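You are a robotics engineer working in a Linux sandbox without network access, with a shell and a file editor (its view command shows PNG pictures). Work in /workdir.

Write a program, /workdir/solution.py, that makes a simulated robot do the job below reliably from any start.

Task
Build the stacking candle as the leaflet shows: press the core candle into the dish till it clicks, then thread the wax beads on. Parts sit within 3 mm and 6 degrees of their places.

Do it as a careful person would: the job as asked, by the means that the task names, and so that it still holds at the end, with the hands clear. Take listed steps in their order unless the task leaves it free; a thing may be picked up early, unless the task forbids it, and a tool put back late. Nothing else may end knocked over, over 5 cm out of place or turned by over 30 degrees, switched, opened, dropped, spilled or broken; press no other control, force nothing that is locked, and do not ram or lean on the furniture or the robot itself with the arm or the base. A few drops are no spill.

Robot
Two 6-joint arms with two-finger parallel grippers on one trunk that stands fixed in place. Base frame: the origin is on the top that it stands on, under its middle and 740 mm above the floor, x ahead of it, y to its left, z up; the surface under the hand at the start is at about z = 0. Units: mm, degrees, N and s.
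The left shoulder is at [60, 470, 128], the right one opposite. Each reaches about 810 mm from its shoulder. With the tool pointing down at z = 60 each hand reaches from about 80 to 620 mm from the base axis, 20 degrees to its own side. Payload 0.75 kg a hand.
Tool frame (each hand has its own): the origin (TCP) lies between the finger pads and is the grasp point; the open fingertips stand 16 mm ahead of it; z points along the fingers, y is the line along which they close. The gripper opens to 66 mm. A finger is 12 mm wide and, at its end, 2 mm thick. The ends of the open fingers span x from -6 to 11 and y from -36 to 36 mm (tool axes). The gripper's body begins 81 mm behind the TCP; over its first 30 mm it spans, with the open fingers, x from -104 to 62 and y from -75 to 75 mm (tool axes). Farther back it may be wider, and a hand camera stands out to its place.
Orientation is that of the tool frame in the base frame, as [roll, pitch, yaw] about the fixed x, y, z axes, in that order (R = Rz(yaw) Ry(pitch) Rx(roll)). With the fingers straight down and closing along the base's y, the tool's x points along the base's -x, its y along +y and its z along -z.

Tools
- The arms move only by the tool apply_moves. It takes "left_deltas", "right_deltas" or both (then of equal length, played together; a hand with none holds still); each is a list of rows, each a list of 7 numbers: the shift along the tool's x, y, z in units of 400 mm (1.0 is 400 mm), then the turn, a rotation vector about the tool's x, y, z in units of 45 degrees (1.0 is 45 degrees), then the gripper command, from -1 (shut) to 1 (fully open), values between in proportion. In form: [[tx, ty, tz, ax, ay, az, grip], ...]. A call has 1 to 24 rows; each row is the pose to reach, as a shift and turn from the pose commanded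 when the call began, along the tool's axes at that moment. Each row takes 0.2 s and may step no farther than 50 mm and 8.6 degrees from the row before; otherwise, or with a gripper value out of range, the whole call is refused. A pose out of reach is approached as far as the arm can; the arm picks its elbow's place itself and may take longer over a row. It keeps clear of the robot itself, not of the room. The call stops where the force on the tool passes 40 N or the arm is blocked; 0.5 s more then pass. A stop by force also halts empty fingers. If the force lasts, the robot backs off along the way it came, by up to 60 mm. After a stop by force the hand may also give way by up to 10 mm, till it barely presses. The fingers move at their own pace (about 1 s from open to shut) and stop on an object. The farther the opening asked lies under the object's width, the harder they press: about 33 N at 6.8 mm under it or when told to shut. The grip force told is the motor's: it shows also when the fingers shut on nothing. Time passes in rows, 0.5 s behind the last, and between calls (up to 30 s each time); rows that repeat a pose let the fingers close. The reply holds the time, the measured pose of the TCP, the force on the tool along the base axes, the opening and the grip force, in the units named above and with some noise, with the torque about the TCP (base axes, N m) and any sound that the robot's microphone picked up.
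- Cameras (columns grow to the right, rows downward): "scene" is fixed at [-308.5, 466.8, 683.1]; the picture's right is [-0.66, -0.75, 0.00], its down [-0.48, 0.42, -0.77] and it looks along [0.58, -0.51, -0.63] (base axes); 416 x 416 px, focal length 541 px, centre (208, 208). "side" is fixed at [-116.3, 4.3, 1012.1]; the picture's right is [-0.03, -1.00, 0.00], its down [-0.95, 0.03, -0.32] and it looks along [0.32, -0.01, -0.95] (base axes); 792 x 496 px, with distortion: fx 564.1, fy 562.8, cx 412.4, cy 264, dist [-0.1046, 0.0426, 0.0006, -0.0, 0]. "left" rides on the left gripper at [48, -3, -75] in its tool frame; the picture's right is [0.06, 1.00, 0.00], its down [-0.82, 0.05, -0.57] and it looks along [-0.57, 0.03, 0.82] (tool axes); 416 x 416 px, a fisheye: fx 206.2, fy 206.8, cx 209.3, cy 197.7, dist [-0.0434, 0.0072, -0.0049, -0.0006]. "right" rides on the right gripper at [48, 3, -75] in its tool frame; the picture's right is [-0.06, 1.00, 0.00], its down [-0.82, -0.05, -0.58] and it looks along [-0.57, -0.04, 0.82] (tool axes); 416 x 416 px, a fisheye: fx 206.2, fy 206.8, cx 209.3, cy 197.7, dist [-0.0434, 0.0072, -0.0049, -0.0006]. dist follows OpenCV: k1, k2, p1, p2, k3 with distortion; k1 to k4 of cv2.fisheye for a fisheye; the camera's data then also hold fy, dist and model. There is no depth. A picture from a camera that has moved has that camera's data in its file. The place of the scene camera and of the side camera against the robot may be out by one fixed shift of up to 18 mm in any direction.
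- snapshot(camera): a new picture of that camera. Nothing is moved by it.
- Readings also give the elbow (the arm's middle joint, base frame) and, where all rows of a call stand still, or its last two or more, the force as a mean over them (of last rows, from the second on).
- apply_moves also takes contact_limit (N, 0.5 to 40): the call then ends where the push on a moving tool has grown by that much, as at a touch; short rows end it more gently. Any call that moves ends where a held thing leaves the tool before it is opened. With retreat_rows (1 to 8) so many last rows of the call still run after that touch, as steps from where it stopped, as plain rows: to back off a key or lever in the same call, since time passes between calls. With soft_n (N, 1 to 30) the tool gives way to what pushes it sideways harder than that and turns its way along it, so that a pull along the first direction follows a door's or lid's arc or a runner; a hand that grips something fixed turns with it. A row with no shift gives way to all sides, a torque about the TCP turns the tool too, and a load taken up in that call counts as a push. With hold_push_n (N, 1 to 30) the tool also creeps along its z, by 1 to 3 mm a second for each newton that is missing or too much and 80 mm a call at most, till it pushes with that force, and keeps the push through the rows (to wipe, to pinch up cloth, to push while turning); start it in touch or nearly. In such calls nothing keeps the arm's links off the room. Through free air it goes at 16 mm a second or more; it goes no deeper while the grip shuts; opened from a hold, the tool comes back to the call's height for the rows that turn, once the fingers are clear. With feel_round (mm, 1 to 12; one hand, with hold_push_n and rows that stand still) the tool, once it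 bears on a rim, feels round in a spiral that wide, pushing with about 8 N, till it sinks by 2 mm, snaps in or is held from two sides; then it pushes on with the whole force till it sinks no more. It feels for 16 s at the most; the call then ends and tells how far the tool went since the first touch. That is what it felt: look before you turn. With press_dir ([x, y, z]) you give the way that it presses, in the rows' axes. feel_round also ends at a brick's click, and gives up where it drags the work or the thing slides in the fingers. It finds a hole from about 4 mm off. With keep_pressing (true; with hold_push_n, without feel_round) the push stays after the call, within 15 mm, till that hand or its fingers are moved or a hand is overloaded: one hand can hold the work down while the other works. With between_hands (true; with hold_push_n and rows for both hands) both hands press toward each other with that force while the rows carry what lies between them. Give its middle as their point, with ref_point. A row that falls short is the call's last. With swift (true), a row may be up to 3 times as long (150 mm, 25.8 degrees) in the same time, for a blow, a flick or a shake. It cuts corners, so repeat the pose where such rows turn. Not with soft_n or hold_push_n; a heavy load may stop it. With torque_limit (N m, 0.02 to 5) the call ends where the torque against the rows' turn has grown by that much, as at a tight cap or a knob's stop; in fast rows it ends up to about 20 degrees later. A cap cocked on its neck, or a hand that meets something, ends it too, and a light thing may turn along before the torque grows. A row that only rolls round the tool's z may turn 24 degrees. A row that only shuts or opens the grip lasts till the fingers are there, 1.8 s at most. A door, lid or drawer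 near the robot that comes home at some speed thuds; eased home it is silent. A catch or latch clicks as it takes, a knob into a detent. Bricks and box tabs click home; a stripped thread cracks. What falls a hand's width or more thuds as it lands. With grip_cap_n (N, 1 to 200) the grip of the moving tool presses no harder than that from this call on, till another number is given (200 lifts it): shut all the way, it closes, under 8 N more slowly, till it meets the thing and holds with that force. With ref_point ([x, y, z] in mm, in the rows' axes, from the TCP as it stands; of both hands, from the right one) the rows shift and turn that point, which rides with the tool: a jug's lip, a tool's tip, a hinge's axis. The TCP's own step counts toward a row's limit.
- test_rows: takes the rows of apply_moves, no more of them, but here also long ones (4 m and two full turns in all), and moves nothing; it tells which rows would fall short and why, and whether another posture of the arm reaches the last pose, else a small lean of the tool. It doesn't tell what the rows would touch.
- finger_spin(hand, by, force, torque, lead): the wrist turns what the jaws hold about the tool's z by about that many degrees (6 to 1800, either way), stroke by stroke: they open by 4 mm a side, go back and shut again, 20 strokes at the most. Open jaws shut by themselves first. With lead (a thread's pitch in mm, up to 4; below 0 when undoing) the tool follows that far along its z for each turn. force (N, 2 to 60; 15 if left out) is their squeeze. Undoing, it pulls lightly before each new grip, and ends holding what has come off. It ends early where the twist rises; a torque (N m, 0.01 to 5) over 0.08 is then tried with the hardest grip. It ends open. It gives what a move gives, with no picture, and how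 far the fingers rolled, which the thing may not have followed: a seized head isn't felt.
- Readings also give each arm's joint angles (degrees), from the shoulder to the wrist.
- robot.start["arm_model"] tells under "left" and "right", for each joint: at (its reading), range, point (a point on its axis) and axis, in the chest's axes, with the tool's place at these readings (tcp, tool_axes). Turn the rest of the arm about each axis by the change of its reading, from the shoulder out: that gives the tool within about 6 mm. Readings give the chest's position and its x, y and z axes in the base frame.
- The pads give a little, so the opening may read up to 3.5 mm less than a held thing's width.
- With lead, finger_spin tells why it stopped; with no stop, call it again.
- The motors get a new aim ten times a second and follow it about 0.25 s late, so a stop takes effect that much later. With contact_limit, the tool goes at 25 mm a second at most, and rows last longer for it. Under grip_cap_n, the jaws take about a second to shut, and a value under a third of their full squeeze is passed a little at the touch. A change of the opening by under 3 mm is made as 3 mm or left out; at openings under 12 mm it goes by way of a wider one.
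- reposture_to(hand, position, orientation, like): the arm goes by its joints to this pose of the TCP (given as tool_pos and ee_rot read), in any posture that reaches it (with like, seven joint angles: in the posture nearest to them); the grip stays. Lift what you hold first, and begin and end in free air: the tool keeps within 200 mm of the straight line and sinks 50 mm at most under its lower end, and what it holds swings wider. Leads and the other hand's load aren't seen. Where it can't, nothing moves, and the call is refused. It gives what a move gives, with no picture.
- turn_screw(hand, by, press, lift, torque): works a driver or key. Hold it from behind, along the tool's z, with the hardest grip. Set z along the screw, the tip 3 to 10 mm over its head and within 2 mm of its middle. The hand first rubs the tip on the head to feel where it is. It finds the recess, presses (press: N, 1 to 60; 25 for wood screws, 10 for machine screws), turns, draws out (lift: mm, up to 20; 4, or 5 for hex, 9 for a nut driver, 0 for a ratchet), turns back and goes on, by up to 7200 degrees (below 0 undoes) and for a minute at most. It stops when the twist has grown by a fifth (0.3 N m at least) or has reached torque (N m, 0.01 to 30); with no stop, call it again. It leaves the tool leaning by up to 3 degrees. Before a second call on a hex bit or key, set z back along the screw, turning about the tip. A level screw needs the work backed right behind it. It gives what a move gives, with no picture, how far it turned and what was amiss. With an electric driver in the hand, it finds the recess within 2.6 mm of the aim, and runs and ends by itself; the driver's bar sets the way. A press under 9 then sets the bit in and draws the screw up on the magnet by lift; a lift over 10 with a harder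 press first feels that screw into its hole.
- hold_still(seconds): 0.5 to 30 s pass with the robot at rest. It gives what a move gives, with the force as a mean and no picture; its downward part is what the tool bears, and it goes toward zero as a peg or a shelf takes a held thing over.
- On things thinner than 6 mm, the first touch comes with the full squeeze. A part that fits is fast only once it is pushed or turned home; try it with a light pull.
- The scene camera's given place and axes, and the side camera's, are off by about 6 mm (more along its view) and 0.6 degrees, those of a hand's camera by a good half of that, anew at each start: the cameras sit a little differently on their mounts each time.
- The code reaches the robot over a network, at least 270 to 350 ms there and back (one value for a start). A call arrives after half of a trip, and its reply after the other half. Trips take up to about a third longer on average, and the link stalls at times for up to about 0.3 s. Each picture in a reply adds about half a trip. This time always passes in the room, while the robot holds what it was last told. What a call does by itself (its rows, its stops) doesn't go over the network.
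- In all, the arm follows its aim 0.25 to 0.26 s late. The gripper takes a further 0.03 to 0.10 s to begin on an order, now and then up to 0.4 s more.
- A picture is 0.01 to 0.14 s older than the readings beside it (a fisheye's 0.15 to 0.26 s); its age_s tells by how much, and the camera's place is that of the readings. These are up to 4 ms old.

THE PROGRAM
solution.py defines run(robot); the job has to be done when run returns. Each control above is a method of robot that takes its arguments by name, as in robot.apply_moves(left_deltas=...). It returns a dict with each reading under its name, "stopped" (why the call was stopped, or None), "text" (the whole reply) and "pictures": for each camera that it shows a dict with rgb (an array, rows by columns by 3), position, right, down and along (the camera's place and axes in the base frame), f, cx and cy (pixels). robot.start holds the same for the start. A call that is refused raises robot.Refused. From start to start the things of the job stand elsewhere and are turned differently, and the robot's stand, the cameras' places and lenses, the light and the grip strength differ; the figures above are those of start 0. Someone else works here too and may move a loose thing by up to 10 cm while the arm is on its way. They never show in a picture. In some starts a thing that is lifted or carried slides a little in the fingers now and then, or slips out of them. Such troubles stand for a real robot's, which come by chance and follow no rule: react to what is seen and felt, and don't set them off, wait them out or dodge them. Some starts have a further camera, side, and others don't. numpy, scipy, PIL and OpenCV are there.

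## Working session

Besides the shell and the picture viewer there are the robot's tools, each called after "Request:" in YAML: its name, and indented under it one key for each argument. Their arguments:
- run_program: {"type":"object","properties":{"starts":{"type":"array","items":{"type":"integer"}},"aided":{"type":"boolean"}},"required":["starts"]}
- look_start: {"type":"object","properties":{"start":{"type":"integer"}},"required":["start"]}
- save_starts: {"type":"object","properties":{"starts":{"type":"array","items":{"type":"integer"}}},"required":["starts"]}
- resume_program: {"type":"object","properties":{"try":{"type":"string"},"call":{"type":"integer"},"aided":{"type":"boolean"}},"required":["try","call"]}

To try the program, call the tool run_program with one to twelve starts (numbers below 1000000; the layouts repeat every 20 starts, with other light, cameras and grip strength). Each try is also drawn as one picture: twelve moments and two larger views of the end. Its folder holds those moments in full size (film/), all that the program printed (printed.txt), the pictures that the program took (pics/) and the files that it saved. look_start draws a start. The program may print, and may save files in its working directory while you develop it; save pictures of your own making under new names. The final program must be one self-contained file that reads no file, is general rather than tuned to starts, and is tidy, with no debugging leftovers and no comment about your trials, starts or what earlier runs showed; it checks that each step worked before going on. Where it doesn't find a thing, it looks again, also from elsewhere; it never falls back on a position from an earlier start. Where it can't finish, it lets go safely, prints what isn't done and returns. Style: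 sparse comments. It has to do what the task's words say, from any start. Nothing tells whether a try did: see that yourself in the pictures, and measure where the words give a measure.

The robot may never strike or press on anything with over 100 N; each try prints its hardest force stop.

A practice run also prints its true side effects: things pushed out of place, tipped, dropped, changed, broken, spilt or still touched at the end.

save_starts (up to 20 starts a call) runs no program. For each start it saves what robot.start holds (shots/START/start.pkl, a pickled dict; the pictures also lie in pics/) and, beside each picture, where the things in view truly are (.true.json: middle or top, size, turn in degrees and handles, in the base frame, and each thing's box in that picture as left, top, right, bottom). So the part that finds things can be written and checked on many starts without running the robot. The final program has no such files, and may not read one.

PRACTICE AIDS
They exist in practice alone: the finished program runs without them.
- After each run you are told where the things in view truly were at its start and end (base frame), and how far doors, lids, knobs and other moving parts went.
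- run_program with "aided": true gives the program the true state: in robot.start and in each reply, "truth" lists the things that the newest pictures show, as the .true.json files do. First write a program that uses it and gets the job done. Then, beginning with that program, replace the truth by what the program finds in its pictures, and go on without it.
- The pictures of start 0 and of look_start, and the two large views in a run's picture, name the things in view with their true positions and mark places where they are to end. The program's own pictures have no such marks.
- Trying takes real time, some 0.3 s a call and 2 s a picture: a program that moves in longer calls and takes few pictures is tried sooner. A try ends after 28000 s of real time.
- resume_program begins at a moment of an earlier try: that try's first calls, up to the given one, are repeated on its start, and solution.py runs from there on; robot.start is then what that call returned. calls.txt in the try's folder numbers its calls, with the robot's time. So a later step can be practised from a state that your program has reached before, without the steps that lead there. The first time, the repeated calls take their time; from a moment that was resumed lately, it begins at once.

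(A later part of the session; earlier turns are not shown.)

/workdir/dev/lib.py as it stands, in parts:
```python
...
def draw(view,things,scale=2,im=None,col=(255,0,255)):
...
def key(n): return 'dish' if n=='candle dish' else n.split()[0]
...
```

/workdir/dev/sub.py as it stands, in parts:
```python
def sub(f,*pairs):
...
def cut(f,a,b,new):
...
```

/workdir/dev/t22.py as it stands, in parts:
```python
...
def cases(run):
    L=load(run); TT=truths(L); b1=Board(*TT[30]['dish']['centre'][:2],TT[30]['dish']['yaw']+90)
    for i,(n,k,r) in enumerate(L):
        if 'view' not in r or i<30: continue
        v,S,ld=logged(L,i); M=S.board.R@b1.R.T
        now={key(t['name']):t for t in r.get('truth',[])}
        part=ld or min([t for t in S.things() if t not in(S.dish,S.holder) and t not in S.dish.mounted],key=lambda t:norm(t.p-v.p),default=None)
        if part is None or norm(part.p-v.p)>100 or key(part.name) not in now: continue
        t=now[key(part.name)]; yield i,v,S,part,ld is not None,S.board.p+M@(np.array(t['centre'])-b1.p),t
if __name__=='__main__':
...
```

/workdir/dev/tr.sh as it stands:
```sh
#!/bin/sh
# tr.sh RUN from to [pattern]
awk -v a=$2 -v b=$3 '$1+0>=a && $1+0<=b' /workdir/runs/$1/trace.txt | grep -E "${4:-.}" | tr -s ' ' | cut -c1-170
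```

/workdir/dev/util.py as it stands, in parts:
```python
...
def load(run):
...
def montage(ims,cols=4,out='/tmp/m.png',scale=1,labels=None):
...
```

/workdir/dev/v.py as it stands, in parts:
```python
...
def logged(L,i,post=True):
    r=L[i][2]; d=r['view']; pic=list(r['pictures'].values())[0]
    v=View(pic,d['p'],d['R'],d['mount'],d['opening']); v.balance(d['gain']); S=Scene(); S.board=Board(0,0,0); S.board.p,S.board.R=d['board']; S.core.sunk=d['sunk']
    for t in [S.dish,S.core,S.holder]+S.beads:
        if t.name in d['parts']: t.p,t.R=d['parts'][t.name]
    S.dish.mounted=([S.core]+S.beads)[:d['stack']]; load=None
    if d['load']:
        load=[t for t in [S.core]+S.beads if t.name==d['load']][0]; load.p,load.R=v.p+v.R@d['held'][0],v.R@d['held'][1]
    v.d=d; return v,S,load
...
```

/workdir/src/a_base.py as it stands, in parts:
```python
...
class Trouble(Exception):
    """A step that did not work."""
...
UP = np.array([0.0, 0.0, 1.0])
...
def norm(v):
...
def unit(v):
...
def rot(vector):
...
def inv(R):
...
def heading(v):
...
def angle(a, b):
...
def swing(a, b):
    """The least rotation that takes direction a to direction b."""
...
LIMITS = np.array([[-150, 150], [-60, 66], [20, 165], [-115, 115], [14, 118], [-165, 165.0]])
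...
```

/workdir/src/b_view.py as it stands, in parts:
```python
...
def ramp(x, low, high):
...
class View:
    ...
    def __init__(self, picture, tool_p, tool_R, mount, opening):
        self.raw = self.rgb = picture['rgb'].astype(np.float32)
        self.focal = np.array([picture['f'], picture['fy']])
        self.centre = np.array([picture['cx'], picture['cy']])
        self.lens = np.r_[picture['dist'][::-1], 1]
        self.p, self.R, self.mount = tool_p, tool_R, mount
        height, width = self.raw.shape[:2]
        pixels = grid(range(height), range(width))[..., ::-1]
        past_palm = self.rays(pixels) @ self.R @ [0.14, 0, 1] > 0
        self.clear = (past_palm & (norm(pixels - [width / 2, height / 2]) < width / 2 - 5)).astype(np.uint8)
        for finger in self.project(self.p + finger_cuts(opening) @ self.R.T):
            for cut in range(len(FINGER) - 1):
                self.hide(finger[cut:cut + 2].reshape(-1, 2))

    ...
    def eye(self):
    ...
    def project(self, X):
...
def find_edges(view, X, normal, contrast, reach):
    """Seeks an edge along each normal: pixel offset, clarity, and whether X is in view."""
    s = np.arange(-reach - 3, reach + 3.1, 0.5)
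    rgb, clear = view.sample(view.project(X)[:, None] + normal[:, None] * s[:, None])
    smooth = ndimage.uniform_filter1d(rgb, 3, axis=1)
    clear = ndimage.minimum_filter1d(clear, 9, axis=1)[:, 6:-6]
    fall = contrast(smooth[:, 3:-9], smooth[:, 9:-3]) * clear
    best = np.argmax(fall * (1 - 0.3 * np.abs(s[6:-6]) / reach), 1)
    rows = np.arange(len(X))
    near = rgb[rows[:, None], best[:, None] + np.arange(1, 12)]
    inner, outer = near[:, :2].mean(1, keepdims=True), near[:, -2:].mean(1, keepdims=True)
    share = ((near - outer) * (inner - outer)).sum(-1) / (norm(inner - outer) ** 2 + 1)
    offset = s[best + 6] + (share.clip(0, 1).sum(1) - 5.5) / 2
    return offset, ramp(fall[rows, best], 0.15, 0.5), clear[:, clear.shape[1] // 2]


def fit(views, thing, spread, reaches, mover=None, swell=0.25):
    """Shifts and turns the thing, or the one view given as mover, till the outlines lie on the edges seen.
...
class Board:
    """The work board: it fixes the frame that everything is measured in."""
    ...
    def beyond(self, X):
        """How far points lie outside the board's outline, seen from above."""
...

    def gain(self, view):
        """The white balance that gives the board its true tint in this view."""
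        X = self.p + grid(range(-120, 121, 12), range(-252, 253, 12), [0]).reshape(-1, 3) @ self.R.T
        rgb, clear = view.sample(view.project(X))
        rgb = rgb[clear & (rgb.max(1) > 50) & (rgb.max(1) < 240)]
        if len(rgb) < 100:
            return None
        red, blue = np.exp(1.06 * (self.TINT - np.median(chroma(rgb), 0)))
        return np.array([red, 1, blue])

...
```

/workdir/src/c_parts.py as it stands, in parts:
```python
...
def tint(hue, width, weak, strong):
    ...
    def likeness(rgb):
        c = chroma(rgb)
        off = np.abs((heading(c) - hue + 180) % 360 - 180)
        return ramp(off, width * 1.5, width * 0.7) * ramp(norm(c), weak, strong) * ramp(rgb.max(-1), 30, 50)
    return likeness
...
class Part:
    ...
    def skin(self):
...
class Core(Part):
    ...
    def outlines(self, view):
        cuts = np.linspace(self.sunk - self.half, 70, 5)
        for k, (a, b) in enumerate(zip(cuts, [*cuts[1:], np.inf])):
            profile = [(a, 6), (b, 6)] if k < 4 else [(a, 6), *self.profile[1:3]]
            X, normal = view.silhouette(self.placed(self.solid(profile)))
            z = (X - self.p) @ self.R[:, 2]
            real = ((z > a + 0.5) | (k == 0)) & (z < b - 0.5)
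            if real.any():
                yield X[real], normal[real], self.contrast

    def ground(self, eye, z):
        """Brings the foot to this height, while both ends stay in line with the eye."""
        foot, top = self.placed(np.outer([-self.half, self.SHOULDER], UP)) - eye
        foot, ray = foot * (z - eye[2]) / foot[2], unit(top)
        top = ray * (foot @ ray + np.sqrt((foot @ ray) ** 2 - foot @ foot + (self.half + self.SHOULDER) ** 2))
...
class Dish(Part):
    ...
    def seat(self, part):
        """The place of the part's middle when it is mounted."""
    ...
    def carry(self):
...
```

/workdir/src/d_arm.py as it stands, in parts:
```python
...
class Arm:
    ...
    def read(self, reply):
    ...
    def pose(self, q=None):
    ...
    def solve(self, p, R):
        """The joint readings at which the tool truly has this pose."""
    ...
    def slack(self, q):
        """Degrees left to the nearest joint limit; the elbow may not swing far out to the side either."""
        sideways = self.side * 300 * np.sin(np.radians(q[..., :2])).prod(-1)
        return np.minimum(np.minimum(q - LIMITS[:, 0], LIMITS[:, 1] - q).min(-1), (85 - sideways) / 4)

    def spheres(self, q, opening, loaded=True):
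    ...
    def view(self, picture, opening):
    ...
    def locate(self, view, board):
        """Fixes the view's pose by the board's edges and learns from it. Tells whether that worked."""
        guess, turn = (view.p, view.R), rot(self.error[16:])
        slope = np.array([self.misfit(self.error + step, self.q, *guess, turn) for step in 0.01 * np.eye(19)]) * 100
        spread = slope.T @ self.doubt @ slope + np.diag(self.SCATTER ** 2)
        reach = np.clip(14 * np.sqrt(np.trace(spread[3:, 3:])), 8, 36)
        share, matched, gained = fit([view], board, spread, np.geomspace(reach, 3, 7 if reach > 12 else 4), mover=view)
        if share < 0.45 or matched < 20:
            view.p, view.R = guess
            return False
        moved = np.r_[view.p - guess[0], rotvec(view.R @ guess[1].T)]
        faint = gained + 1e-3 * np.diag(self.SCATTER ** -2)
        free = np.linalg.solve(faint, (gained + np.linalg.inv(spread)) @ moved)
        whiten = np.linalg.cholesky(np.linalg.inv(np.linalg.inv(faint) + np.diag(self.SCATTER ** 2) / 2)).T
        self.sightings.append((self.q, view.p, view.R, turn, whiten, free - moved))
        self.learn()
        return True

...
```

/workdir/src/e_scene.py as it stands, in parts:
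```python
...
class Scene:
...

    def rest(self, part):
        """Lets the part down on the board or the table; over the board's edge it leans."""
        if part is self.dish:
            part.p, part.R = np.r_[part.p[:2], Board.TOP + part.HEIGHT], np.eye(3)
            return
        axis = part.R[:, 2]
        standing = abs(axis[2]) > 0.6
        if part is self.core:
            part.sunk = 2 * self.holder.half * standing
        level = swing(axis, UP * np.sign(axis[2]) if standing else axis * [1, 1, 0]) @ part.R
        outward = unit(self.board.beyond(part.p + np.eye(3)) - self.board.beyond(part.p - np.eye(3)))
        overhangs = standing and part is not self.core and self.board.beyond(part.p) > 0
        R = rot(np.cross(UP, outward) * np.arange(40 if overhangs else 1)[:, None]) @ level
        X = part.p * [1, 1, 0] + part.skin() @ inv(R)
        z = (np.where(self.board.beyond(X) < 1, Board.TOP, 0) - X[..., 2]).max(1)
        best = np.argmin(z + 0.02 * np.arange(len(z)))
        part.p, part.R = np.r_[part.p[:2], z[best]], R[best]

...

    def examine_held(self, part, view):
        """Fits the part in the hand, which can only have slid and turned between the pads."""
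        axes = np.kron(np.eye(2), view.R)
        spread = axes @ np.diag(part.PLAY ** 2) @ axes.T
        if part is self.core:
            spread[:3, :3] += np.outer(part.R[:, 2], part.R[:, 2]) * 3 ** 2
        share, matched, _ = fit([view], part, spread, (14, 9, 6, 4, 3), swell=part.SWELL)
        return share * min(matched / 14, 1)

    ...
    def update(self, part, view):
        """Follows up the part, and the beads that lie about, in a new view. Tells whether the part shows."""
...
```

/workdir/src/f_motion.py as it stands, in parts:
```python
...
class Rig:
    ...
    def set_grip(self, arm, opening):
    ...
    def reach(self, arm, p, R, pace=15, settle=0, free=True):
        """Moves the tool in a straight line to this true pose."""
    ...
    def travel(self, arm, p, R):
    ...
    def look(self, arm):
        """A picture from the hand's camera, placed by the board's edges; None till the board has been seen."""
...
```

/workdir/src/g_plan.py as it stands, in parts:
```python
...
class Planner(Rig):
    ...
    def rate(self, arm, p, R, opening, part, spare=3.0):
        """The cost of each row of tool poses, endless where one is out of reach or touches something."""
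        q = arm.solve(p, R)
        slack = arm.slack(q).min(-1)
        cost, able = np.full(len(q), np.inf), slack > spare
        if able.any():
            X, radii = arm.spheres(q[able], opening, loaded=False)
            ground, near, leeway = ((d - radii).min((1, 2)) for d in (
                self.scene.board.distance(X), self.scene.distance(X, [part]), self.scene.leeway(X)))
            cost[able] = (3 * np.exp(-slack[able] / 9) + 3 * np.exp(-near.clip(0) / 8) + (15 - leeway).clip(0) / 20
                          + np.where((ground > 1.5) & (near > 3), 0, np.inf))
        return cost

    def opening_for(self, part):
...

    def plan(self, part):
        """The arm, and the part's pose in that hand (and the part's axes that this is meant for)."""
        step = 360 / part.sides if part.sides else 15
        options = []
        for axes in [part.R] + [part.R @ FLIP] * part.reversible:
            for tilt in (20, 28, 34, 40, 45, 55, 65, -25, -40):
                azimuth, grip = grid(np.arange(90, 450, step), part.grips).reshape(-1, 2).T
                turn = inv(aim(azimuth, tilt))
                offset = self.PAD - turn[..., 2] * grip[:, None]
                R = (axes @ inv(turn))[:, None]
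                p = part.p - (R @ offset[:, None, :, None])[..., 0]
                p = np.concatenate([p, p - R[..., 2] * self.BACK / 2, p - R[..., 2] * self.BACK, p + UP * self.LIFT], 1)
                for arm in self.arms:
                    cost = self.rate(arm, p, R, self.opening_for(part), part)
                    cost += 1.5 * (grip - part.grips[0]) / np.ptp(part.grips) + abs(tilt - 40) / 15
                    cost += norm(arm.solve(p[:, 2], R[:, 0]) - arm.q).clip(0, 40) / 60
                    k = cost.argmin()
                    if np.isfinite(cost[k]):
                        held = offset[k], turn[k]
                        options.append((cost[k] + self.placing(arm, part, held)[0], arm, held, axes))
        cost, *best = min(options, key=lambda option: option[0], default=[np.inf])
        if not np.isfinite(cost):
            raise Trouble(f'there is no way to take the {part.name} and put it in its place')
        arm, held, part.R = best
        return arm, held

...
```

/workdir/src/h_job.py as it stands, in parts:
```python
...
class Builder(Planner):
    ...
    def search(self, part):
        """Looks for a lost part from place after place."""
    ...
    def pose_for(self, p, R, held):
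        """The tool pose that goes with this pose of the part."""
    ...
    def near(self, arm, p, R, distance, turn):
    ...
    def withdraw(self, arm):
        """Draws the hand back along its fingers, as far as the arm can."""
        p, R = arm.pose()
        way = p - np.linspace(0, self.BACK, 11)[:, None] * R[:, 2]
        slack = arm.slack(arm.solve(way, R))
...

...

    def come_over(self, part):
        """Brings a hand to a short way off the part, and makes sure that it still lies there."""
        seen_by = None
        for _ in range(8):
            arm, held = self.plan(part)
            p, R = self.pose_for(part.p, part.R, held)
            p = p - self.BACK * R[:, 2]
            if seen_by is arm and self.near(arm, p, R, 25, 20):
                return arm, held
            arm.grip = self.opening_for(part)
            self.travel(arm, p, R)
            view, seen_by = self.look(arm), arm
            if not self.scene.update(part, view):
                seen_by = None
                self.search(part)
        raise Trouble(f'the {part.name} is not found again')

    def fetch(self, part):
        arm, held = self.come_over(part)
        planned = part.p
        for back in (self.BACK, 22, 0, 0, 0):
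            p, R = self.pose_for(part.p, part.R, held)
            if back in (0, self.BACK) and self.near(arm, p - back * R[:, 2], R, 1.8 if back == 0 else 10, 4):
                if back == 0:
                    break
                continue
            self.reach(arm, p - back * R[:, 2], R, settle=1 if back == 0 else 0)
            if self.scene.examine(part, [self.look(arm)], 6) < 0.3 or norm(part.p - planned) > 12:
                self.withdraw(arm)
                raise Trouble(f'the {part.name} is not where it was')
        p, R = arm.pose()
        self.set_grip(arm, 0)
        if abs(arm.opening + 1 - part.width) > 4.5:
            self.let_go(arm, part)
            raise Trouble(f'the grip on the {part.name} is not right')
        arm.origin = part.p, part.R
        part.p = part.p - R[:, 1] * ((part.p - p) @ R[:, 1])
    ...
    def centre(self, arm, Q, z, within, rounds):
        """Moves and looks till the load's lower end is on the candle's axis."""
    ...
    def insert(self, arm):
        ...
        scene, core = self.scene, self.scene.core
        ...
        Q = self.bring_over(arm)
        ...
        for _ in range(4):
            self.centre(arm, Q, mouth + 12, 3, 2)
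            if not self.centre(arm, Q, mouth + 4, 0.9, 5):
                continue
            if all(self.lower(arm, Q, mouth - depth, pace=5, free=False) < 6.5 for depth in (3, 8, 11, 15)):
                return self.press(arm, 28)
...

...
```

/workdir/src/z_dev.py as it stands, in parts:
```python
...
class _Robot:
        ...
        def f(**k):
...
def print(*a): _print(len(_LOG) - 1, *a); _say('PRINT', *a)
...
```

```bash
cd /workdir/dev; cat > vz.py <<'E'
from v import *
ims=[];lab=[]
for a in sys.argv[1:]:
    run,i=a.split(':'); L=load(run); v,S,ld=logged(L,int(i))
    ld.sunk=0
    im=draw(v,[ld,S.dish],3)
    c=int(v.project(ld.p)[0]*3)
    ims.append(im[:1200,max(c-130,0):c+130]); lab.append(a[4:])
montage(ims,len(ims),labels=lab)
E
python vz.py 017_start21:40 017_start21:49 017_start63:40 017_start63:77 017_start0:44 017_start0:58; ./tr.sh 017_start63 32 66 'held|examine|miss|look|reach' | sed -e 's/dish True.*miss/miss/'
```

```text
 32 look l ok [273.5 140.7 198.9] az 14 t 40 shift [ 0.8 -0.5 -0.8]
 33 reach [310.8 150.3 159.9] off [-1. 0.1 -0.9] 0.1 F [-0.5 -1.7 3.5]
 34 look l ok [309.2 150.3 159.4] az 15 t 40 shift [-0.1 -0.3 -0.1]
 34 examine core c 0.96 err [ 1.4 -0.5 0.4] tilt 0/0 true [339. 165. 113.]
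 36 reach [324.6 154.2 142.9] off [ 0.8 0.2 -2.4] 0.1 F [-0.8 2.7 2.1]
 37 look l ok [325.7 154.6 140.5] az 15 t 40 shift [-0.1 -0.1 0. ]
 37 examine core c 0.96 err [ 2.2 -0.1 0.4] tilt 0/0 true [339. 165. 113.]
 39 reach [325.4 154.5 142.9] off [ 0.6 -1.8 0.4] 0.5 F [ 0.5 -0.6 -4.1]
 40 look l ok [326. 152.6 142.9] az 15 t 40 shift [-0. -0.2 -0.3]
 40 examine core c 0.96 err [ 2.1 -0.1 0.3] tilt 0/0 true [339. 165. 113.]
 42 reach [325.4 154.5 142.8] off [-0.8 0.3 -2.4] 0.5 F [ 3.3 -7.6 -1.6]
 43 look l ok [324.6 155.1 140.8] az 15 t 40 shift [-0. 0. 0.]
 43 examine core c 0.97 err [ 1.9 -0.1 0.3] tilt 0/0 true [339. 165. 113.]
 45 reach [323.9 155.1 168.8] off [ 0.5 -2. -3.7] 0.5 F [ 0. -0.4 -3.6]
 46 reach [323.9 155.1 200.8] off [-0.2 -1. -5. ] 0.6 F [-0.1 0.2 -4.7]
 47 look l ok [323.4 153.9 195.6] az 16 t 40 shift [ 0.3 -0.2 -0.5]
 47 held core c 0.94 [14.7 -0. 23.7] lean 1.1 err [ 0.6 -1.4 -1. ] tilt 1/0 true [339. 166. 169.]
 51 look l ok [246.7 34.9 193.9] az -139 t 40 shift [-0.1 -0.1 0.6]
 51 held core c 0.71 [14.6 -0.1 23.6] lean 0.9 err [0.3 0.4 1.4] tilt 1/1 true [275. 30. 165.]
 51 miss [-2.6 1.8 23. ]
 54 reach [250.8 34.6 182.9] off [ 0.6 0.6 -2.7] 0.7 F [ 0.5 -0.8 -3.1]
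 55 look l ok [251.5 35.2 179.8] az -140 t 41 shift [ 0. -0.1 0.1]
 55 held core c 0.73 [14.1 -0.1 23.2] lean 0.8 err [0.5 0.3 1.1] tilt 1/2 true [279. 31. 152.]
 55 miss [0.5 2.4 9.6]
 58 reach [250.8 34.6 174.2] off [ 0.4 0.7 -2.9] 0.3 F [ 2.3 -1.4 5.6]
 59 look l ok [250.7 35.5 171.4] az -139 t 41 shift [-0.3 0.1 0.1]
 59 held core c 0.71 [14.1 -0. 23.2] lean 0.2 err [-0.1 0.9 1.7] tilt 0/2 true [279. 30. 143.]
 59 miss [0.5 0.3 1.2]
 60 reach [250.7 35. 167.2] off [ 0.4 -0.4 4.4] 0.8 F [ 3.4 -1.1 12.1]
 61 reach [250.7 35. 162.2] off [-0.2 -1.7 9. ] 1.1 F [ 1.8 0.7 17.1]
 62 look l ok [250.7 33.4 171.2] az -138 t 42 shift [-0. 0. 0.1]
 62 held core c 0.74 [13.9 -0.4 23.6] lean 1.0 err [-0.6 0.3 1.4] tilt 1/1 true [279. 28. 143.]
 63 reach [250.7 33.4 181.2] off [ 1.1 0.8 -4.3] 1.0 F [-0.9 0.3 -3.5]
 66 reach [250.2 34.6 183.4] off [-0. -0.7 2.1] 0.2 F [ 6.9 -8.2 -0.6]Traceback (most recent call last):
  File "/workdir/dev/vz.py", line 5, in <module>
    ld.sunk=0
    ^^^^^^^
AttributeError: 'NoneType' object has no attribute 'sunk' and no __dict__ for setting new attributes
```

View /tmp/m.png

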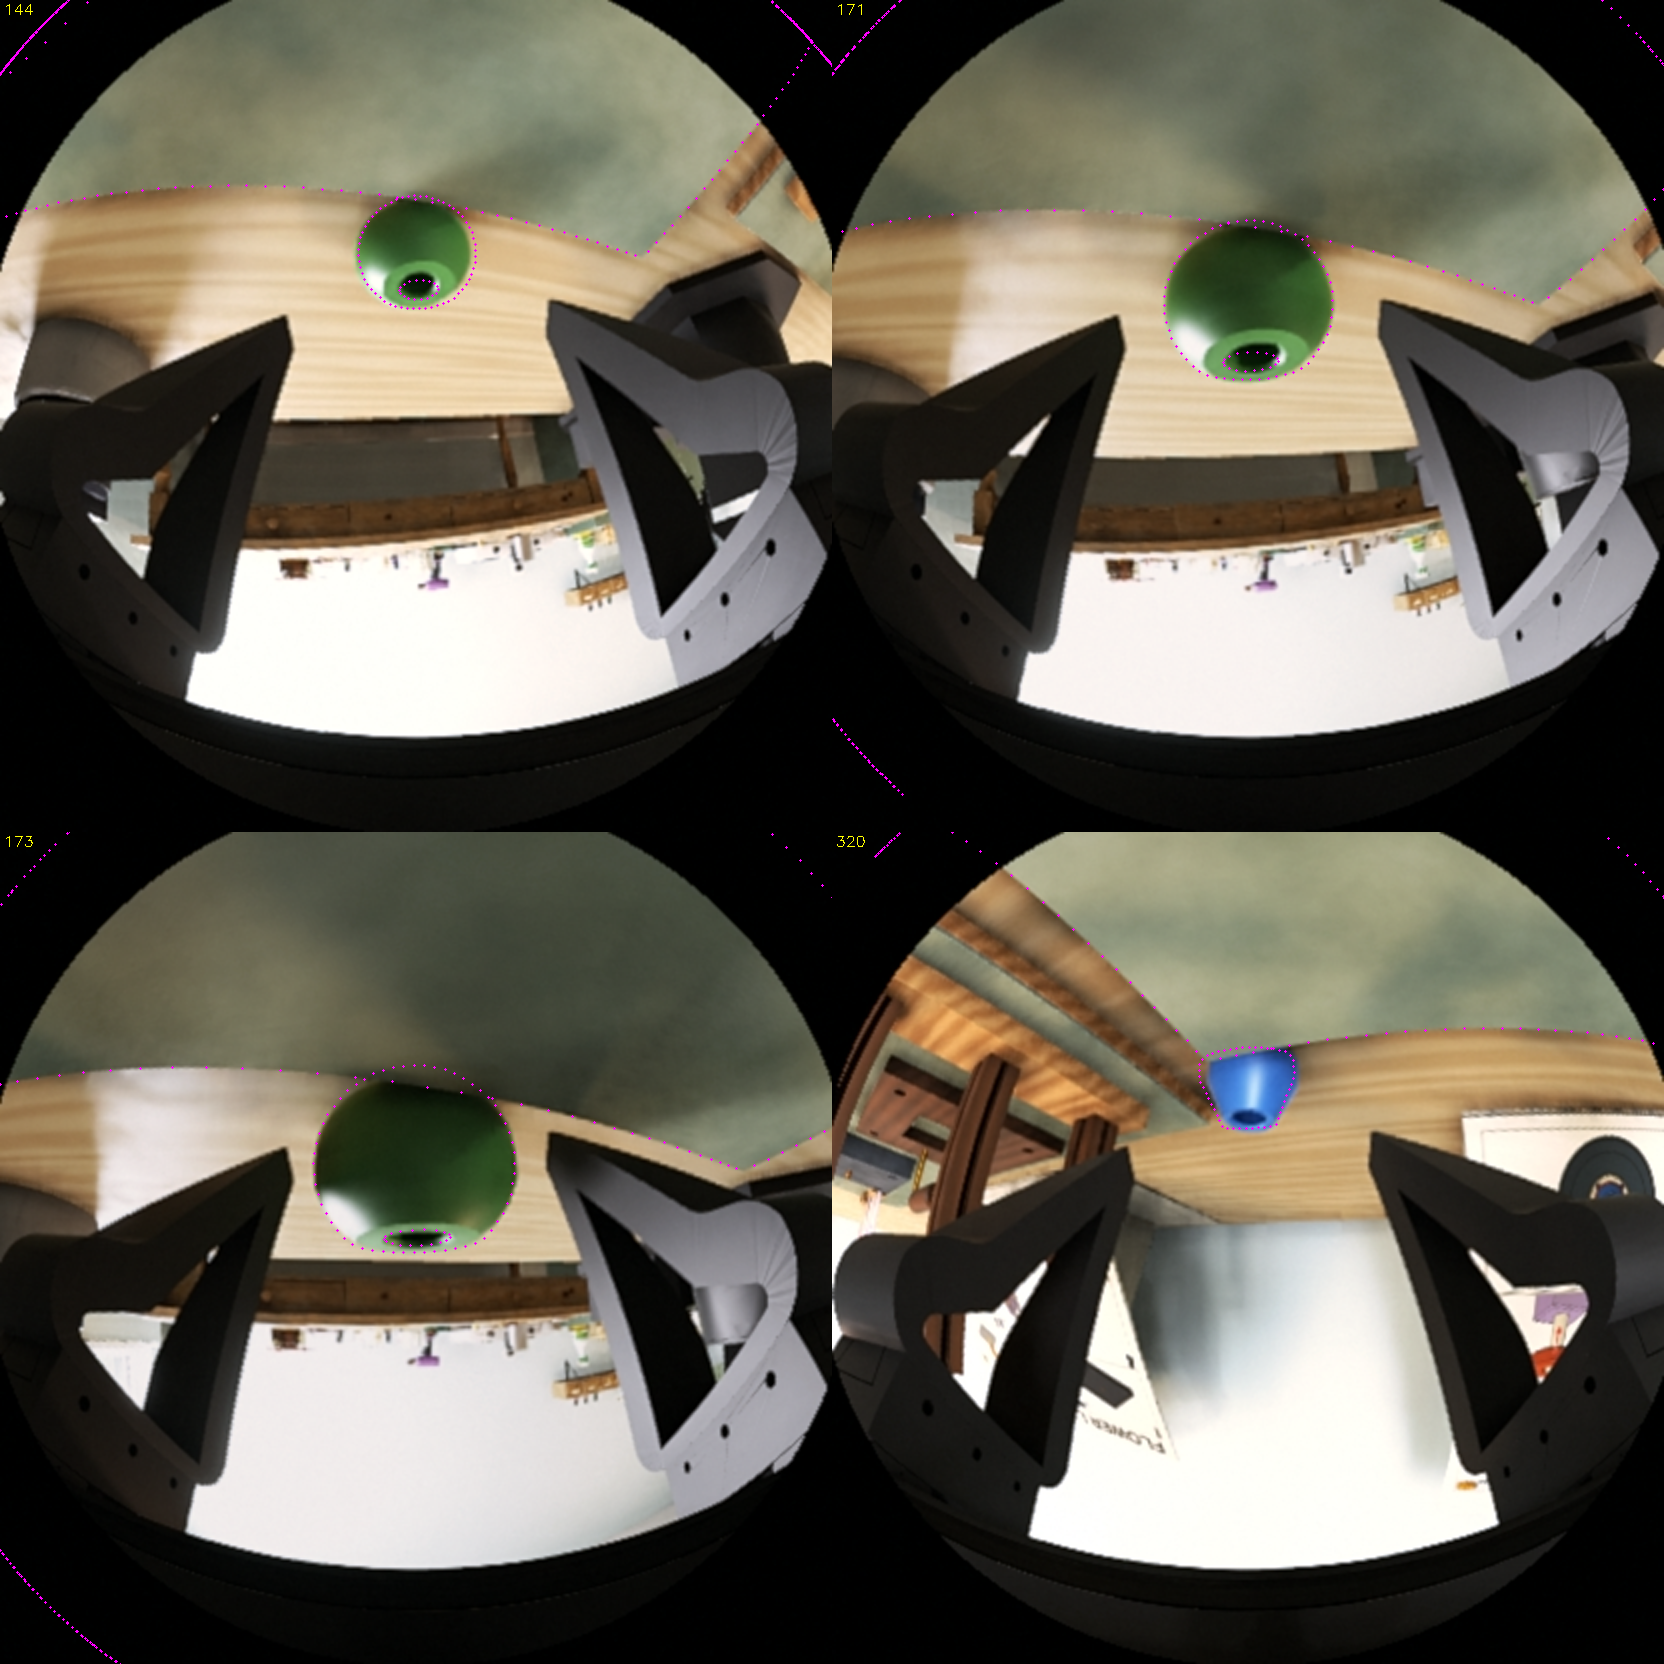

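```bash
cd /workdir/dev; python vz.py 017_start21:40 017_start21:49 017_start63:47 017_start63:59 017_start63:77 017_start0:58
```

```text
(no output)
```

View /tmp/m.png

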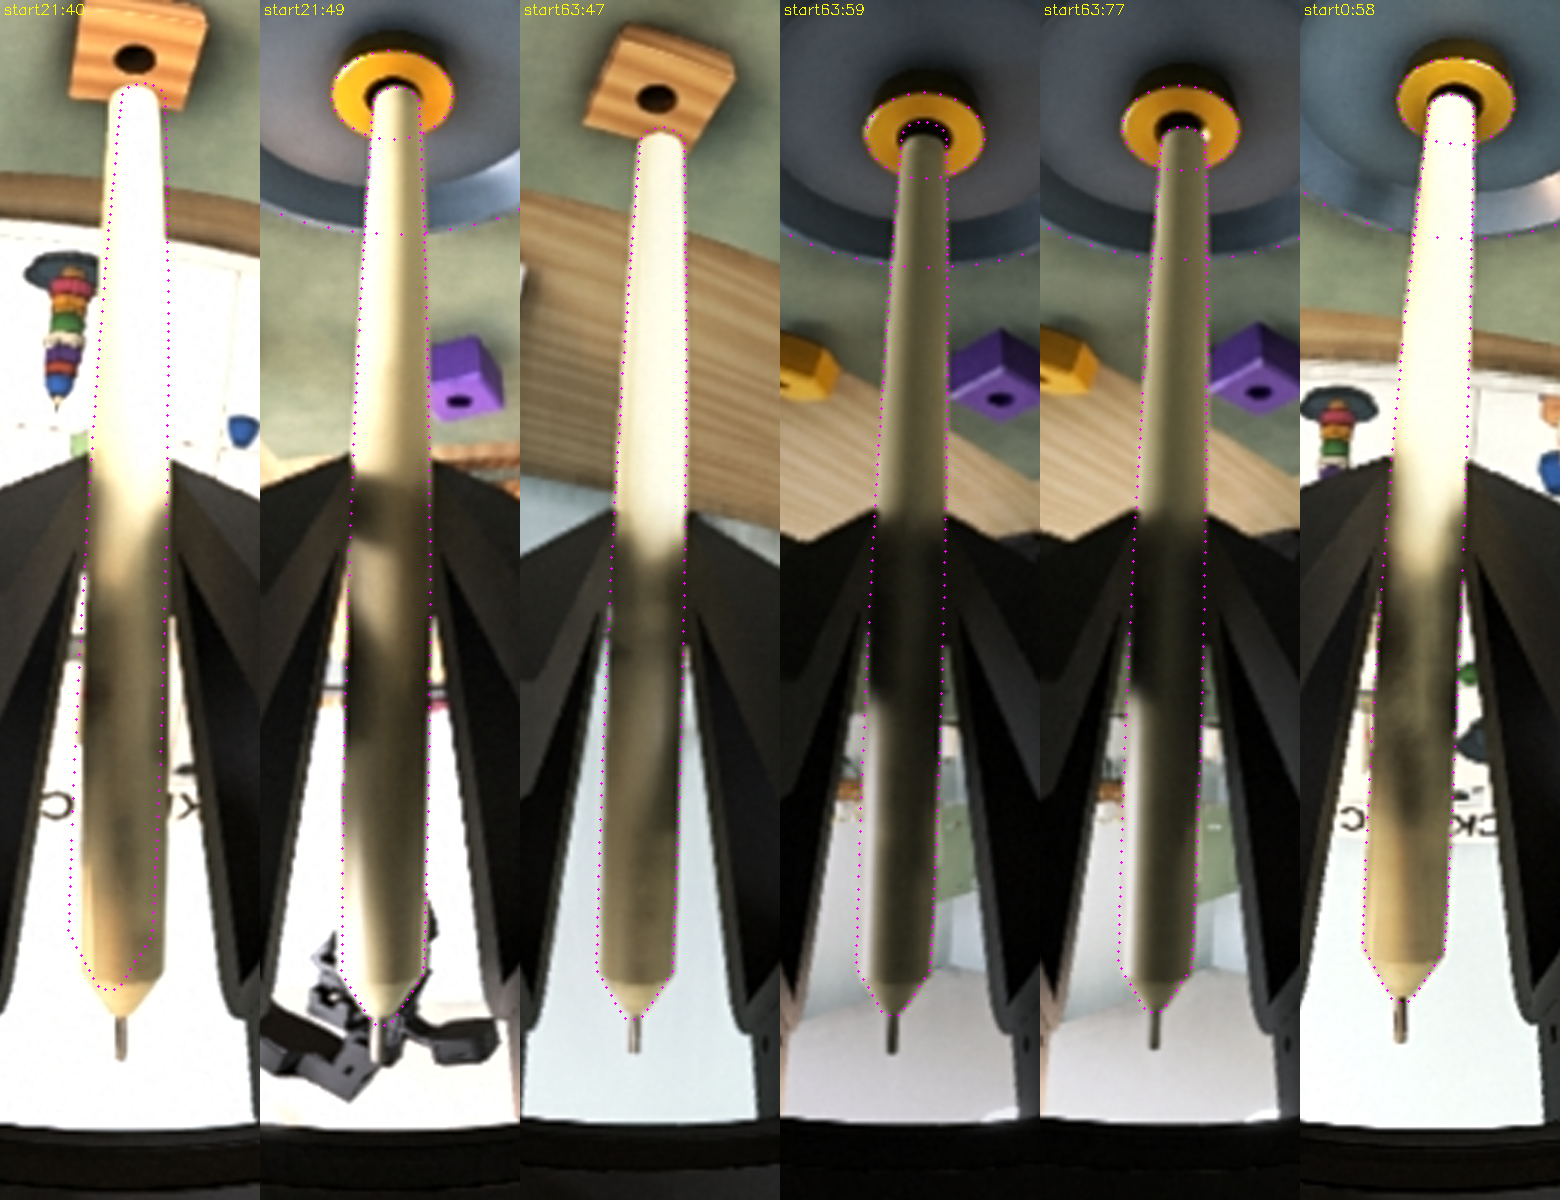

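```bash
cd /workdir/dev; cat t21.py; python - <<'E'
from sub import *
sub('b_view.py',
"self.p, self.R, self.mount = tool_p, tool_R, mount","self.p, self.R, self.mount, self.board = tool_p, tool_R, mount, None",
"""    clear = ndimage.minimum_filter1d(clear, 9, axis=1)[:, 6:-6]
""","""    clear = ndimage.minimum_filter1d(clear, 9, axis=1)[:, 6:-6]
    if view.board:
        clear &= ~view.board.hides(X, view.eye)[:, None]
""",
"""    def gain(self, view):""","""    def hides(self, X, eye):
        rise = (self.TOP - X[:, 2:]) / (eye[2] - X[:, 2:])
        return (rise[:, 0] > 1e-6) & (self.beyond(X + (eye - X) * rise) < 2.5)

    def gain(self, view):""")
sub('d_arm.py',"""        guess, turn = (view.p, view.R), rot(self.error[16:])
""","""        guess, turn, view.board = (view.p, view.R), rot(self.error[16:]), board
""",
"""        return np.minimum(np.minimum(q - LIMITS[:, 0], LIMITS[:, 1] - q).min(-1), (85 - sideways) / 4)
""","""        stretch = (q[..., 2] - 24) / 2
        return np.min([np.minimum(q - LIMITS[:, 0], LIMITS[:, 1] - q).min(-1), (85 - sideways) / 4, stretch], 0)
""","Degrees left to the nearest joint limit; the elbow may not swing far out to the side either.",
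"Degrees left to the nearest joint limit; nor may the arm stretch or swing its elbow far out.")
sub('c_parts.py',"ramp(rgb.max(-1), 30, 50)","ramp(rgb.max(-1), 12, 26)",
"""            if real.any():
                yield X[real], normal[real], self.contrast
""","""            if real.any():
                yield X[real], normal[real], self.contrast
            if k == 0 and not self.sunk:  # the foot counts most
                foot = np.flatnonzero(z < a + 0.5).repeat(4)
                if len(foot):
                    yield X[foot], normal[foot], self.contrast
""")
cut('e_scene.py',"    def rest(self, part):","    def examine_held",'''    def rest(self, part, wider=0):
        """Lets the part down on the table or on the board, taken as so much wider; over its edge it leans."""
        if part is self.dish:
            part.p, part.R = np.r_[part.p[:2], Board.TOP + part.HEIGHT], np.eye(3)
            return 'board'
        axis = part.R[:, 2]
        standing = abs(axis[2]) > 0.6
        if part is self.core:
            part.sunk = 2 * self.holder.half * standing
        level = swing(axis, UP * np.sign(axis[2]) if standing else axis * [1, 1, 0]) @ part.R
        outward = unit(self.board.beyond(part.p + np.eye(3)) - self.board.beyond(part.p - np.eye(3)))
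        overhangs = standing and part is not self.core and self.board.beyond(part.p) > wider
        R = rot(np.cross(UP, outward) * np.arange(40 if overhangs else 1)[:, None]) @ level
        X = part.p * [1, 1, 0] + part.skin() @ inv(R)
        z = (np.where(self.board.beyond(X) < wider + 1, Board.TOP, 0) - X[..., 2]).max(1)
        best = np.argmin(z + 0.02 * np.arange(len(z)))
        part.p, part.R = np.r_[part.p[:2], z[best]], R[best]
        return 'edge' if best > 2 else 'board' if z[best] + X[best, :, 2].min() > 5 else 'table'

    def examine(self, part, views, reach=10):
        """Fits a part that rests near where it is thought to be. Returns how well it matches."""
        start, found = (part.p, part.R), {}
        for wider in (0, -6, 6):
            part.p, part.R = start
            support = self.rest(part, wider)
            if support in found:
                continue
            for reaches, doubt in ((np.geomspace(reach * 1.5, 5, 3), reach), ((4, 3), 2)):
                lean = 5 if self.rest(part, wider) == 'edge' else 0.3
                turn = 20 if part.sides or abs(part.R[2, 2]) < 0.6 else 0.01
                share, matched, _ = fit(views, part, [doubt, doubt, 0.3 + lean / 4, lean, lean, turn], reaches)
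            found[support] = share * min(matched / 14, 1) - 0.01 * lean, part.p, part.R
        share, part.p, part.R = max(found.values(), key=lambda f: f[0])
        return share

''')
sub('g_plan.py',"(ground > 1.5) & (near > 3)","(ground > spare / 2) & (near > spare)",
"""    def plan(self, part):""","""    def taking(self, arm, part, p, R, spare=3.0):
        \"\"\"The cost of coming in to each of these tool poses, and of lifting the part from there.\"\"\"
        p, R = p[:, None], R[:, None]
        p = np.concatenate([p, p - R[..., 2] * self.BACK / 2, p - R[..., 2] * self.BACK, p + UP * self.LIFT], 1)
        return self.rate(arm, p, R, self.opening_for(part), part, spare)

    def plan(self, part):""",
"""                R = (axes @ inv(turn))[:, None]
                p = part.p - (R @ offset[:, None, :, None])[..., 0]
                p = np.concatenate([p, p - R[..., 2] * self.BACK / 2, p - R[..., 2] * self.BACK, p + UP * self.LIFT], 1)
""","""                R = axes @ inv(turn)
                p = part.p - (R @ offset[..., None])[..., 0]
""","""                    cost = self.rate(arm, p, R, self.opening_for(part), part)
                    cost += 1.5""","""                    cost = self.taking(arm, part, p, R)
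                    cost += 1.5""",
"norm(arm.solve(p[:, 2], R[:, 0]) - arm.q)","norm(arm.solve(p - R[..., 2] * self.BACK, R) - arm.q)")
cut('h_job.py',"    def come_over(self, part):","        p, R = arm.pose()\n        self.set_grip(arm, 0)",'''    def come_over(self, part):
        """Brings the open fingers round the part, looking on the way whether it still lies there."""
        seen_by = None
        for _ in range(10):
            arm, held = self.plan(part)
            p, R = self.pose_for(part.p, part.R, held)
            p = p - self.BACK * R[:, 2]
            if seen_by is arm and self.near(arm, p, R, 25, 20):
                if self.close_in(arm, part, held):
                    return arm
                self.withdraw(arm)
            else:
                arm.grip = self.opening_for(part)
                self.travel(arm, p, R)
            seen_by = arm
            if not self.scene.update(part, self.look(arm)):
                seen_by = None
                self.search(part)
        raise Trouble(f'the fingers do not get round the {part.name}')

    def close_in(self, arm, part, held):
        planned = part.p
        for back in (self.BACK, 22, 0, 0, 0):
            p, R = self.pose_for(part.p, part.R, held)
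            if back != 22 and self.near(arm, p - back * R[:, 2], R, 10 if back else 2.5, 4):
                continue
            if not np.isfinite(self.taking(arm, part, p[None], R[None], spare=0)):
                return False
            self.reach(arm, p - back * R[:, 2], R, settle=0 if back else 1)
            if self.scene.examine(part, [self.look(arm)], 6) < 0.25 or norm(part.p - planned) > 12:
                return False
        return self.near(arm, *self.pose_for(part.p, part.R, held), 5, 8)

    def fetch(self, part):
        arm = self.come_over(part)
''')
sub('h_job.py',"""            self.centre(arm, Q, mouth + 12, 3, 2)
            if not self.centre(arm, Q, mouth + 4, 0.9, 5):
""","""            self.centre(arm, Q, mouth + 14, 3, 2)
            if not self.centre(arm, Q, mouth + 7, 1, 5):
""","for depth in (3, 8, 11, 15)","for depth in (2, 8, 11, 15)")
s=open('v.py').read().replace("S.core.sunk=d['sunk']","S.core.sunk=d['sunk']; v.board=S.board"); open('v.py','w').write(s)
E
cd ..; ./mk.sh; cd dev; python t22.py 017_start0 017_start63 017_start21 017_start45 | grep -v core
```

```text
from lib import *
import json
class Fake:
    def __init__(s,st): s.start=st
def truth_scene(s):
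    T={}; posts=[]
    for f in glob.glob(f'/workdir/shots/{s}/pics/*.true.json'):
        for t in json.load(open(f))['things']:
            T[key(t['name'])]=t
            if 'post' in t['name']: posts.append(t['centre'])
    P=Planner(Fake(pickle.load(open(f'/workdir/shots/{s}/start.pkl','rb')))); S=P.scene
    S.board=Board(*T['dish']['centre'][:2],T['dish']['yaw']+90)
    for part in [S.dish,S.core]+S.beads:
        t=T[key(part.name)]; part.p=np.array(t['centre'],float); part.R=spin(2,t['yaw']+(30 if part.sides==6 else 0)); S.rest(part)
    S.holder.p=S.core.p*[1,1,0]+22*UP
    py=posts[0][1]; px=max(p[0] for p in posts); px=408 if px in(408,348,288,228) else 458
    for a in P.arms: a.q=a.solve(np.array([330.0, 400.0 * a.side, 320.0]), aim(-25 * a.side, 10))
    return P,np.array([[px-60*k,py] for k in range(4)])
def postgap(X,r,posts): return min((outside(norm(X[...,:2]-p)-11,X[...,2]-150)-r).min() for p in posts)
if __name__=='__main__':
  for s in range(20):
    P,posts=truth_scene(s); S=P.scene; o=f'{s:2d} {posts[0]}'; t0=time.time()
    for part in [S.core]+S.beads:
        try: arm,held=P.plan(part)
        except Trouble as e: o+=f' {part.name[:3]}:NONE'; part.p=None; continue
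        R=part.R@held[1].T; p=part.p-R@held[0]; q=arm.solve(np.array([p,p-75*R[:,2],p+60*UP]),R); X,r=arm.spheres(q,60)
        c,Q=P.placing(arm,part,held); R2=Q@held[1].T; g=postgap(X,r,posts)
        o+=f' {part.name[:2]}:{arm.name[0]}{heading(R[:,2]):.0f}/{angle(held[1][:,2],-UP):.0f}>{heading(R2[:,2]):.0f} c{P.dbg:.0f}'+(f' P{g:.0f}' if g<30 else '')
        if part is S.core: S.dish.core=part; part.p=S.dish.p+84.5*UP
        else: part.p=np.r_[S.dish.p[:2],P.seat(part)]; part.R=np.eye(3)
    print(o,round(time.time()-t0,1))
1496 solution.py
pink    0 45 mean [ 0.04 -0.93  0.42  0.36  0.82] sd [0.8  1.07 0.3  0.39 0.06] minshare 0.72 max 2.6
pink    1 45 mean [-0.89 -0.04  0.23 -0.1   0.76] sd [1.15 0.61 0.75 0.42 0.05] minshare 0.68 max 2.9
yellow  0 45 mean [-0.61 -1.15  0.21  0.13  0.85] sd [1.32 0.52 0.46 0.55 0.04] minshare 0.78 max 3.4
yellow  1 42 mean [-0.29 -0.14 -0.08 -0.06  0.74] sd [1.4  0.82 0.78 0.88 0.1 ] minshare 0.57 max 4.2
green   0 87 mean [-0.06 -0.85 -0.27  1.65  0.61] sd [1.34 1.08 1.19 5.54 0.13] minshare 0.17 max 8.2
green   1 51 mean [ 1.37  0.29 -0.94 -1.96  0.67] sd [1.24 0.81 0.74 6.68 0.06] minshare 0.47 max 3.9
white   0 54 mean [ -0.33  -0.58 -23.82  -0.04   0.66] sd [ 2.47  1.2  45.53  0.3   0.24] minshare 0.09 max 109.4
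white   1 42 mean [-0.22 -0.12  0.81 -0.05  0.78] sd [0.81 0.55 0.5  0.48 0.04] minshare 0.63 max 2.2
purple  0 75 mean [ -0.14  -0.53 -19.94   0.24   0.69] sd [ 1.41  1.64 45.85  1.72  0.31] minshare 0.02 max 125.1
purple  1 48 mean [-0.26 -0.26  0.32  0.05  0.82] sd [1.26 0.69 0.6  1.34 0.07] minshare 0.68 max 3.8
orange  0 51 mean [  0.78  -0.29 -35.65   0.02   0.58] sd [ 1.78  0.7  63.98  0.12  0.32] minshare 0.01 max 151.2
orange  1 48 mean [ 0.22 -0.3  -0.47  0.25  0.7 ] sd [0.73 0.37 0.66 2.33 0.07] minshare 0.57 max 2.3
blue    0 63 mean [ -1.39  -0.56 -31.81   0.03   0.65] sd [ 1.98  1.34 65.58  0.02  0.29] minshare 0.02 max 167.3
blue    1 39 mean [-0.44  0.05 -0.06 -0.12  0.78] sd [1.31 0.75 0.38 0.85 0.04] minshare 0.70 max 2.4
```

```bash
cd /workdir/dev; python - <<'E'
s=open('t22.py').read()
s=s.replace("        t=now[key(part.name)]; yield","        if ld is None and part is not S.core and part.p[2]>45: continue\n        t=now[key(part.name)]; yield")
s=s.replace("                h=unit(","                if rep==0 and not held and part is not S.core and (sh<0.5 or norm(part.p-p)>3.3 or abs(min(angle(part.R[:,2],UP),angle(part.R[:,2],-UP))-min(t['tilt'],180-t['tilt']))>4): print(run,i,part.name,part.p-p,'%.2f %.0f'%(sh,angle(part.R[:,2],UP)),t['tilt'],'beyond %.0f'%S.board.beyond(p))\n                h=unit(")
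open('t22.py','w').write(s)
s=open('t21.py').read().replace(" c{P.dbg:.0f}"," ").replace("S.dish.core=part; part.p=S.dish.p+84.5*UP\n        else: part.p=np.r_[S.dish.p[:2],P.seat(part)]; part.R=np.eye(3)","pass\n        S.dish.mounted.append(part); S.dish.carry()").replace("o+=f' {part.name[:2]}:{arm.name[0]}{heading(R[:,2]):.0f}/{angle(held[1][:,2],-UP):.0f}>{heading(R2[:,2]):.0f} '","o+=f' {part.name[:2]}:{arm.name[0]}{angle(held[1][:,2],-UP):.0f},{c:.1f}'").replace("{s:2d} {posts[0]}","{s:2d}")
open('t21.py','w').write(s)
E
python t22.py 017_start0 017_start63 017_start21 017_start45 015 | grep -v 'core' | grep -v ' 1 [0-9]* mean'; python t21.py
```

```text
017_start0 119 yellow hexagon bead [-2.82 -1.84 -0.57] 0.84 0 0 beyond -100
017_start0 153 green ball bead [ 0.57 -0.76 -0.96] 0.49 0 0 beyond -17
017_start0 239 purple square bead [-3.01 -0.15  5.18] 0.22 15 0 beyond 21
017_start63 215 green ball bead [-0.36  0.18 -0.3 ] 0.49 0 0 beyond -124
017_start63 337 orange disc bead [-0.87  0.03 -0.08] 0.49 0 0 beyond -9
017_start45 149 green ball bead [-1.67  1.07 -1.36] 0.50 2 0 beyond 21
017_start45 156 green ball bead [0.89 3.73 3.01] 0.61 0 0 beyond 21
017_start45 162 green ball bead [0.29 1.26 3.44] 0.33 27 0 beyond 21
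017_start45 169 green ball bead [-0.08  1.29  3.61] 0.37 28 0 beyond 21
017_start45 173 green ball bead [-1.93  1.39 -0.42] 0.35 0 0 beyond 21
017_start45 183 green ball bead [-1.98  1.59 -0.72] 0.42 0 0 beyond 21
015 117 yellow hexagon bead [-3.32 -1.86 -0.69] 0.84 0 0 beyond -100
015 120 yellow hexagon bead [-3.89 -1.69 -0.55] 0.86 0 0 beyond -100
015 123 yellow hexagon bead [-3.53 -1.4  -0.58] 0.88 0 0 beyond -100
015 148 green ball bead [ 1.93 -1.83 -1.07] 0.49 0 0 beyond -17
015 150 green ball bead [ 1.44 -1.35 -0.91] 0.39 0 0 beyond -17
pink    0 54 mean [ 0.3  -1.08  0.36  0.36  0.83] sd [0.93 1.01 0.31 0.37 0.06] minshare 0.69 max 2.9
yellow  0 60 mean [-1.26 -1.2   0.08  0.11  0.86] sd [1.59 0.51 0.52 0.47 0.05] minshare 0.78 max 4.3
green   0 96 mean [-0.24 -0.8  -0.28  2.61  0.59] sd [1.38 1.   1.21 6.89 0.14] minshare 0.25 max 5.8
white   0 54 mean [-0.47 -0.72  0.55 -0.24  0.78] sd [0.9  0.87 0.29 0.48 0.04] minshare 0.69 max 2.4
purple  0 63 mean [-0.11 -0.94  0.07  0.28  0.82] sd [0.62 1.09 0.65 1.86 0.14] minshare 0.22 max 6.0
orange  0 39 mean [ 0.8  -0.57 -0.17  0.    0.74] sd [0.75 0.25 0.22 0.15 0.12] minshare 0.49 max 2.7
blue    0 51 mean [-1.11 -0.87 -0.01  0.04  0.79] sd [0.79 1.08 0.24 0.02 0.06] minshare 0.60 max 3.5
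 0 co:l40,0.1 pi:r45,0.3 ye:r40,0.4 gr:r40,0.4 wh:l40,1.0 pu:l45,1.8 or:l40,1.4 bl:r40,1.2 1.4
 1 co:l40,0.1 pi:r40,0.3 ye:l45,0.4 gr:r40,0.3 wh:l34,1.3 pu:r34,1.8 or:r40,1.5 bl:l40,1.2 1.6
 2 co:l40,0.2 pi:r45,0.2 P16 ye:l40,0.6 gr:r40,0.3 wh:l40,1.3 pu:r40,1.8 or:l40,1.6 bl:r40,1.1 1.3
 3 co:l40,0.1 pi:r45,0.3 ye:r40,0.3 gr:l40,0.3 wh:l40,1.0 pu:r40,1.8 or:l40,1.4 bl:l40,1.1 1.5
 4 co:l40,0.1 pi:r40,0.3 ye:r40,0.3 gr:r40,0.3 wh:l40,1.0 pu:r40,1.8 or:l40,1.4 bl:r40,1.1 1.6
 5 co:l40,0.1 pi:r40,0.3 ye:l40,0.4 gr:r40,0.3 wh:l40,1.2 pu:r45,1.8 P14 or:l40,1.5 bl:r40,1.1 P8 1.5
 6 co:l40,0.1 pi:r40,0.4 ye:l40,0.3 gr:r40,0.4 wh:l40,1.0 pu:r40,1.9 P18 or:l40,1.4 bl:r40,1.1 1.4
 7 co:l40,0.1 pi:r55,0.2 ye:l40,0.3 gr:r40,0.3 wh:l40,1.0 pu:r40,1.9 or:l40,1.4 bl:l28,1.2 1.7
 8 co:l40,0.1 pi:r45,0.3 ye:l40,0.3 gr:r40,0.4 wh:l40,1.0 pu:r40,1.9 P25 or:l40,1.4 bl:r40,1.2 1.4
 9 co:l40,0.1 pi:r40,0.3 ye:l40,0.4 gr:r40,0.3 wh:l40,1.1 pu:r40,1.9 or:l28,1.6 bl:r45,1.1 P13 1.6
10 co:l40,0.1 pi:r40,0.4 ye:l40,0.3 gr:r40,0.4 wh:r40,1.2 pu:r34,2.1 or:l40,1.4 bl:r40,1.1 1.6
11 co:l40,0.1 pi:r40,0.4 ye:l40,0.3 gr:l40,0.3 wh:l40,1.0 pu:r40,1.3 or:l40,1.4 bl:r40,1.1 1.6
12 co:l40,0.1 pi:r40,0.3 ye:l40,0.3 gr:r40,0.3 wh:l40,1.1 pu:r40,1.9 or:l40,1.4 bl:r55,1.1 1.7
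13 co:l40,0.1 pi:r40,0.3 ye:l40,0.4 gr:r40,0.3 wh:l40,1.2 pu:r34,1.8 or:l40,1.5 bl:r40,1.1 1.7
14 co:l40,0.1 pi:r34,0.6 ye:l40,0.3 gr:r40,0.3 wh:l40,1.1 pu:r40,1.8 P12 or:l40,1.4 bl:l40,1.1 1.6
15 co:l40,0.1 pi:r40,0.3 ye:l34,0.5 gr:r40,0.3 wh:l40,1.0 pu:r40,1.9 or:l40,1.4 bl:r34,1.2 1.8
16 co:l40,0.2 pi:r40,0.3 ye:r40,0.3 gr:l40,0.4 wh:l40,1.2 pu:r40,1.8 or:l40,1.5 bl:r40,1.1 1.6
17 co:l40,0.2 pi:r40,0.3 ye:l40,0.5 gr:r40,0.3 wh:l40,1.3 pu:l40,2.0 or:l40,1.5 bl:r40,1.1 1.3
18 co:l40,0.2 pi:r40,0.2 ye:r40,0.3 gr:r40,0.3 wh:l40,1.2 pu:r40,1.8 P14 or:l40,1.5 bl:r40,1.1 1.4
19 co:l40,0.2 pi:r40,0.3 ye:l45,0.4 gr:r40,0.3 wh:l55,1.1 pu:l40,2.2 or:l40,1.7 bl:r40,1.1 1.4
```

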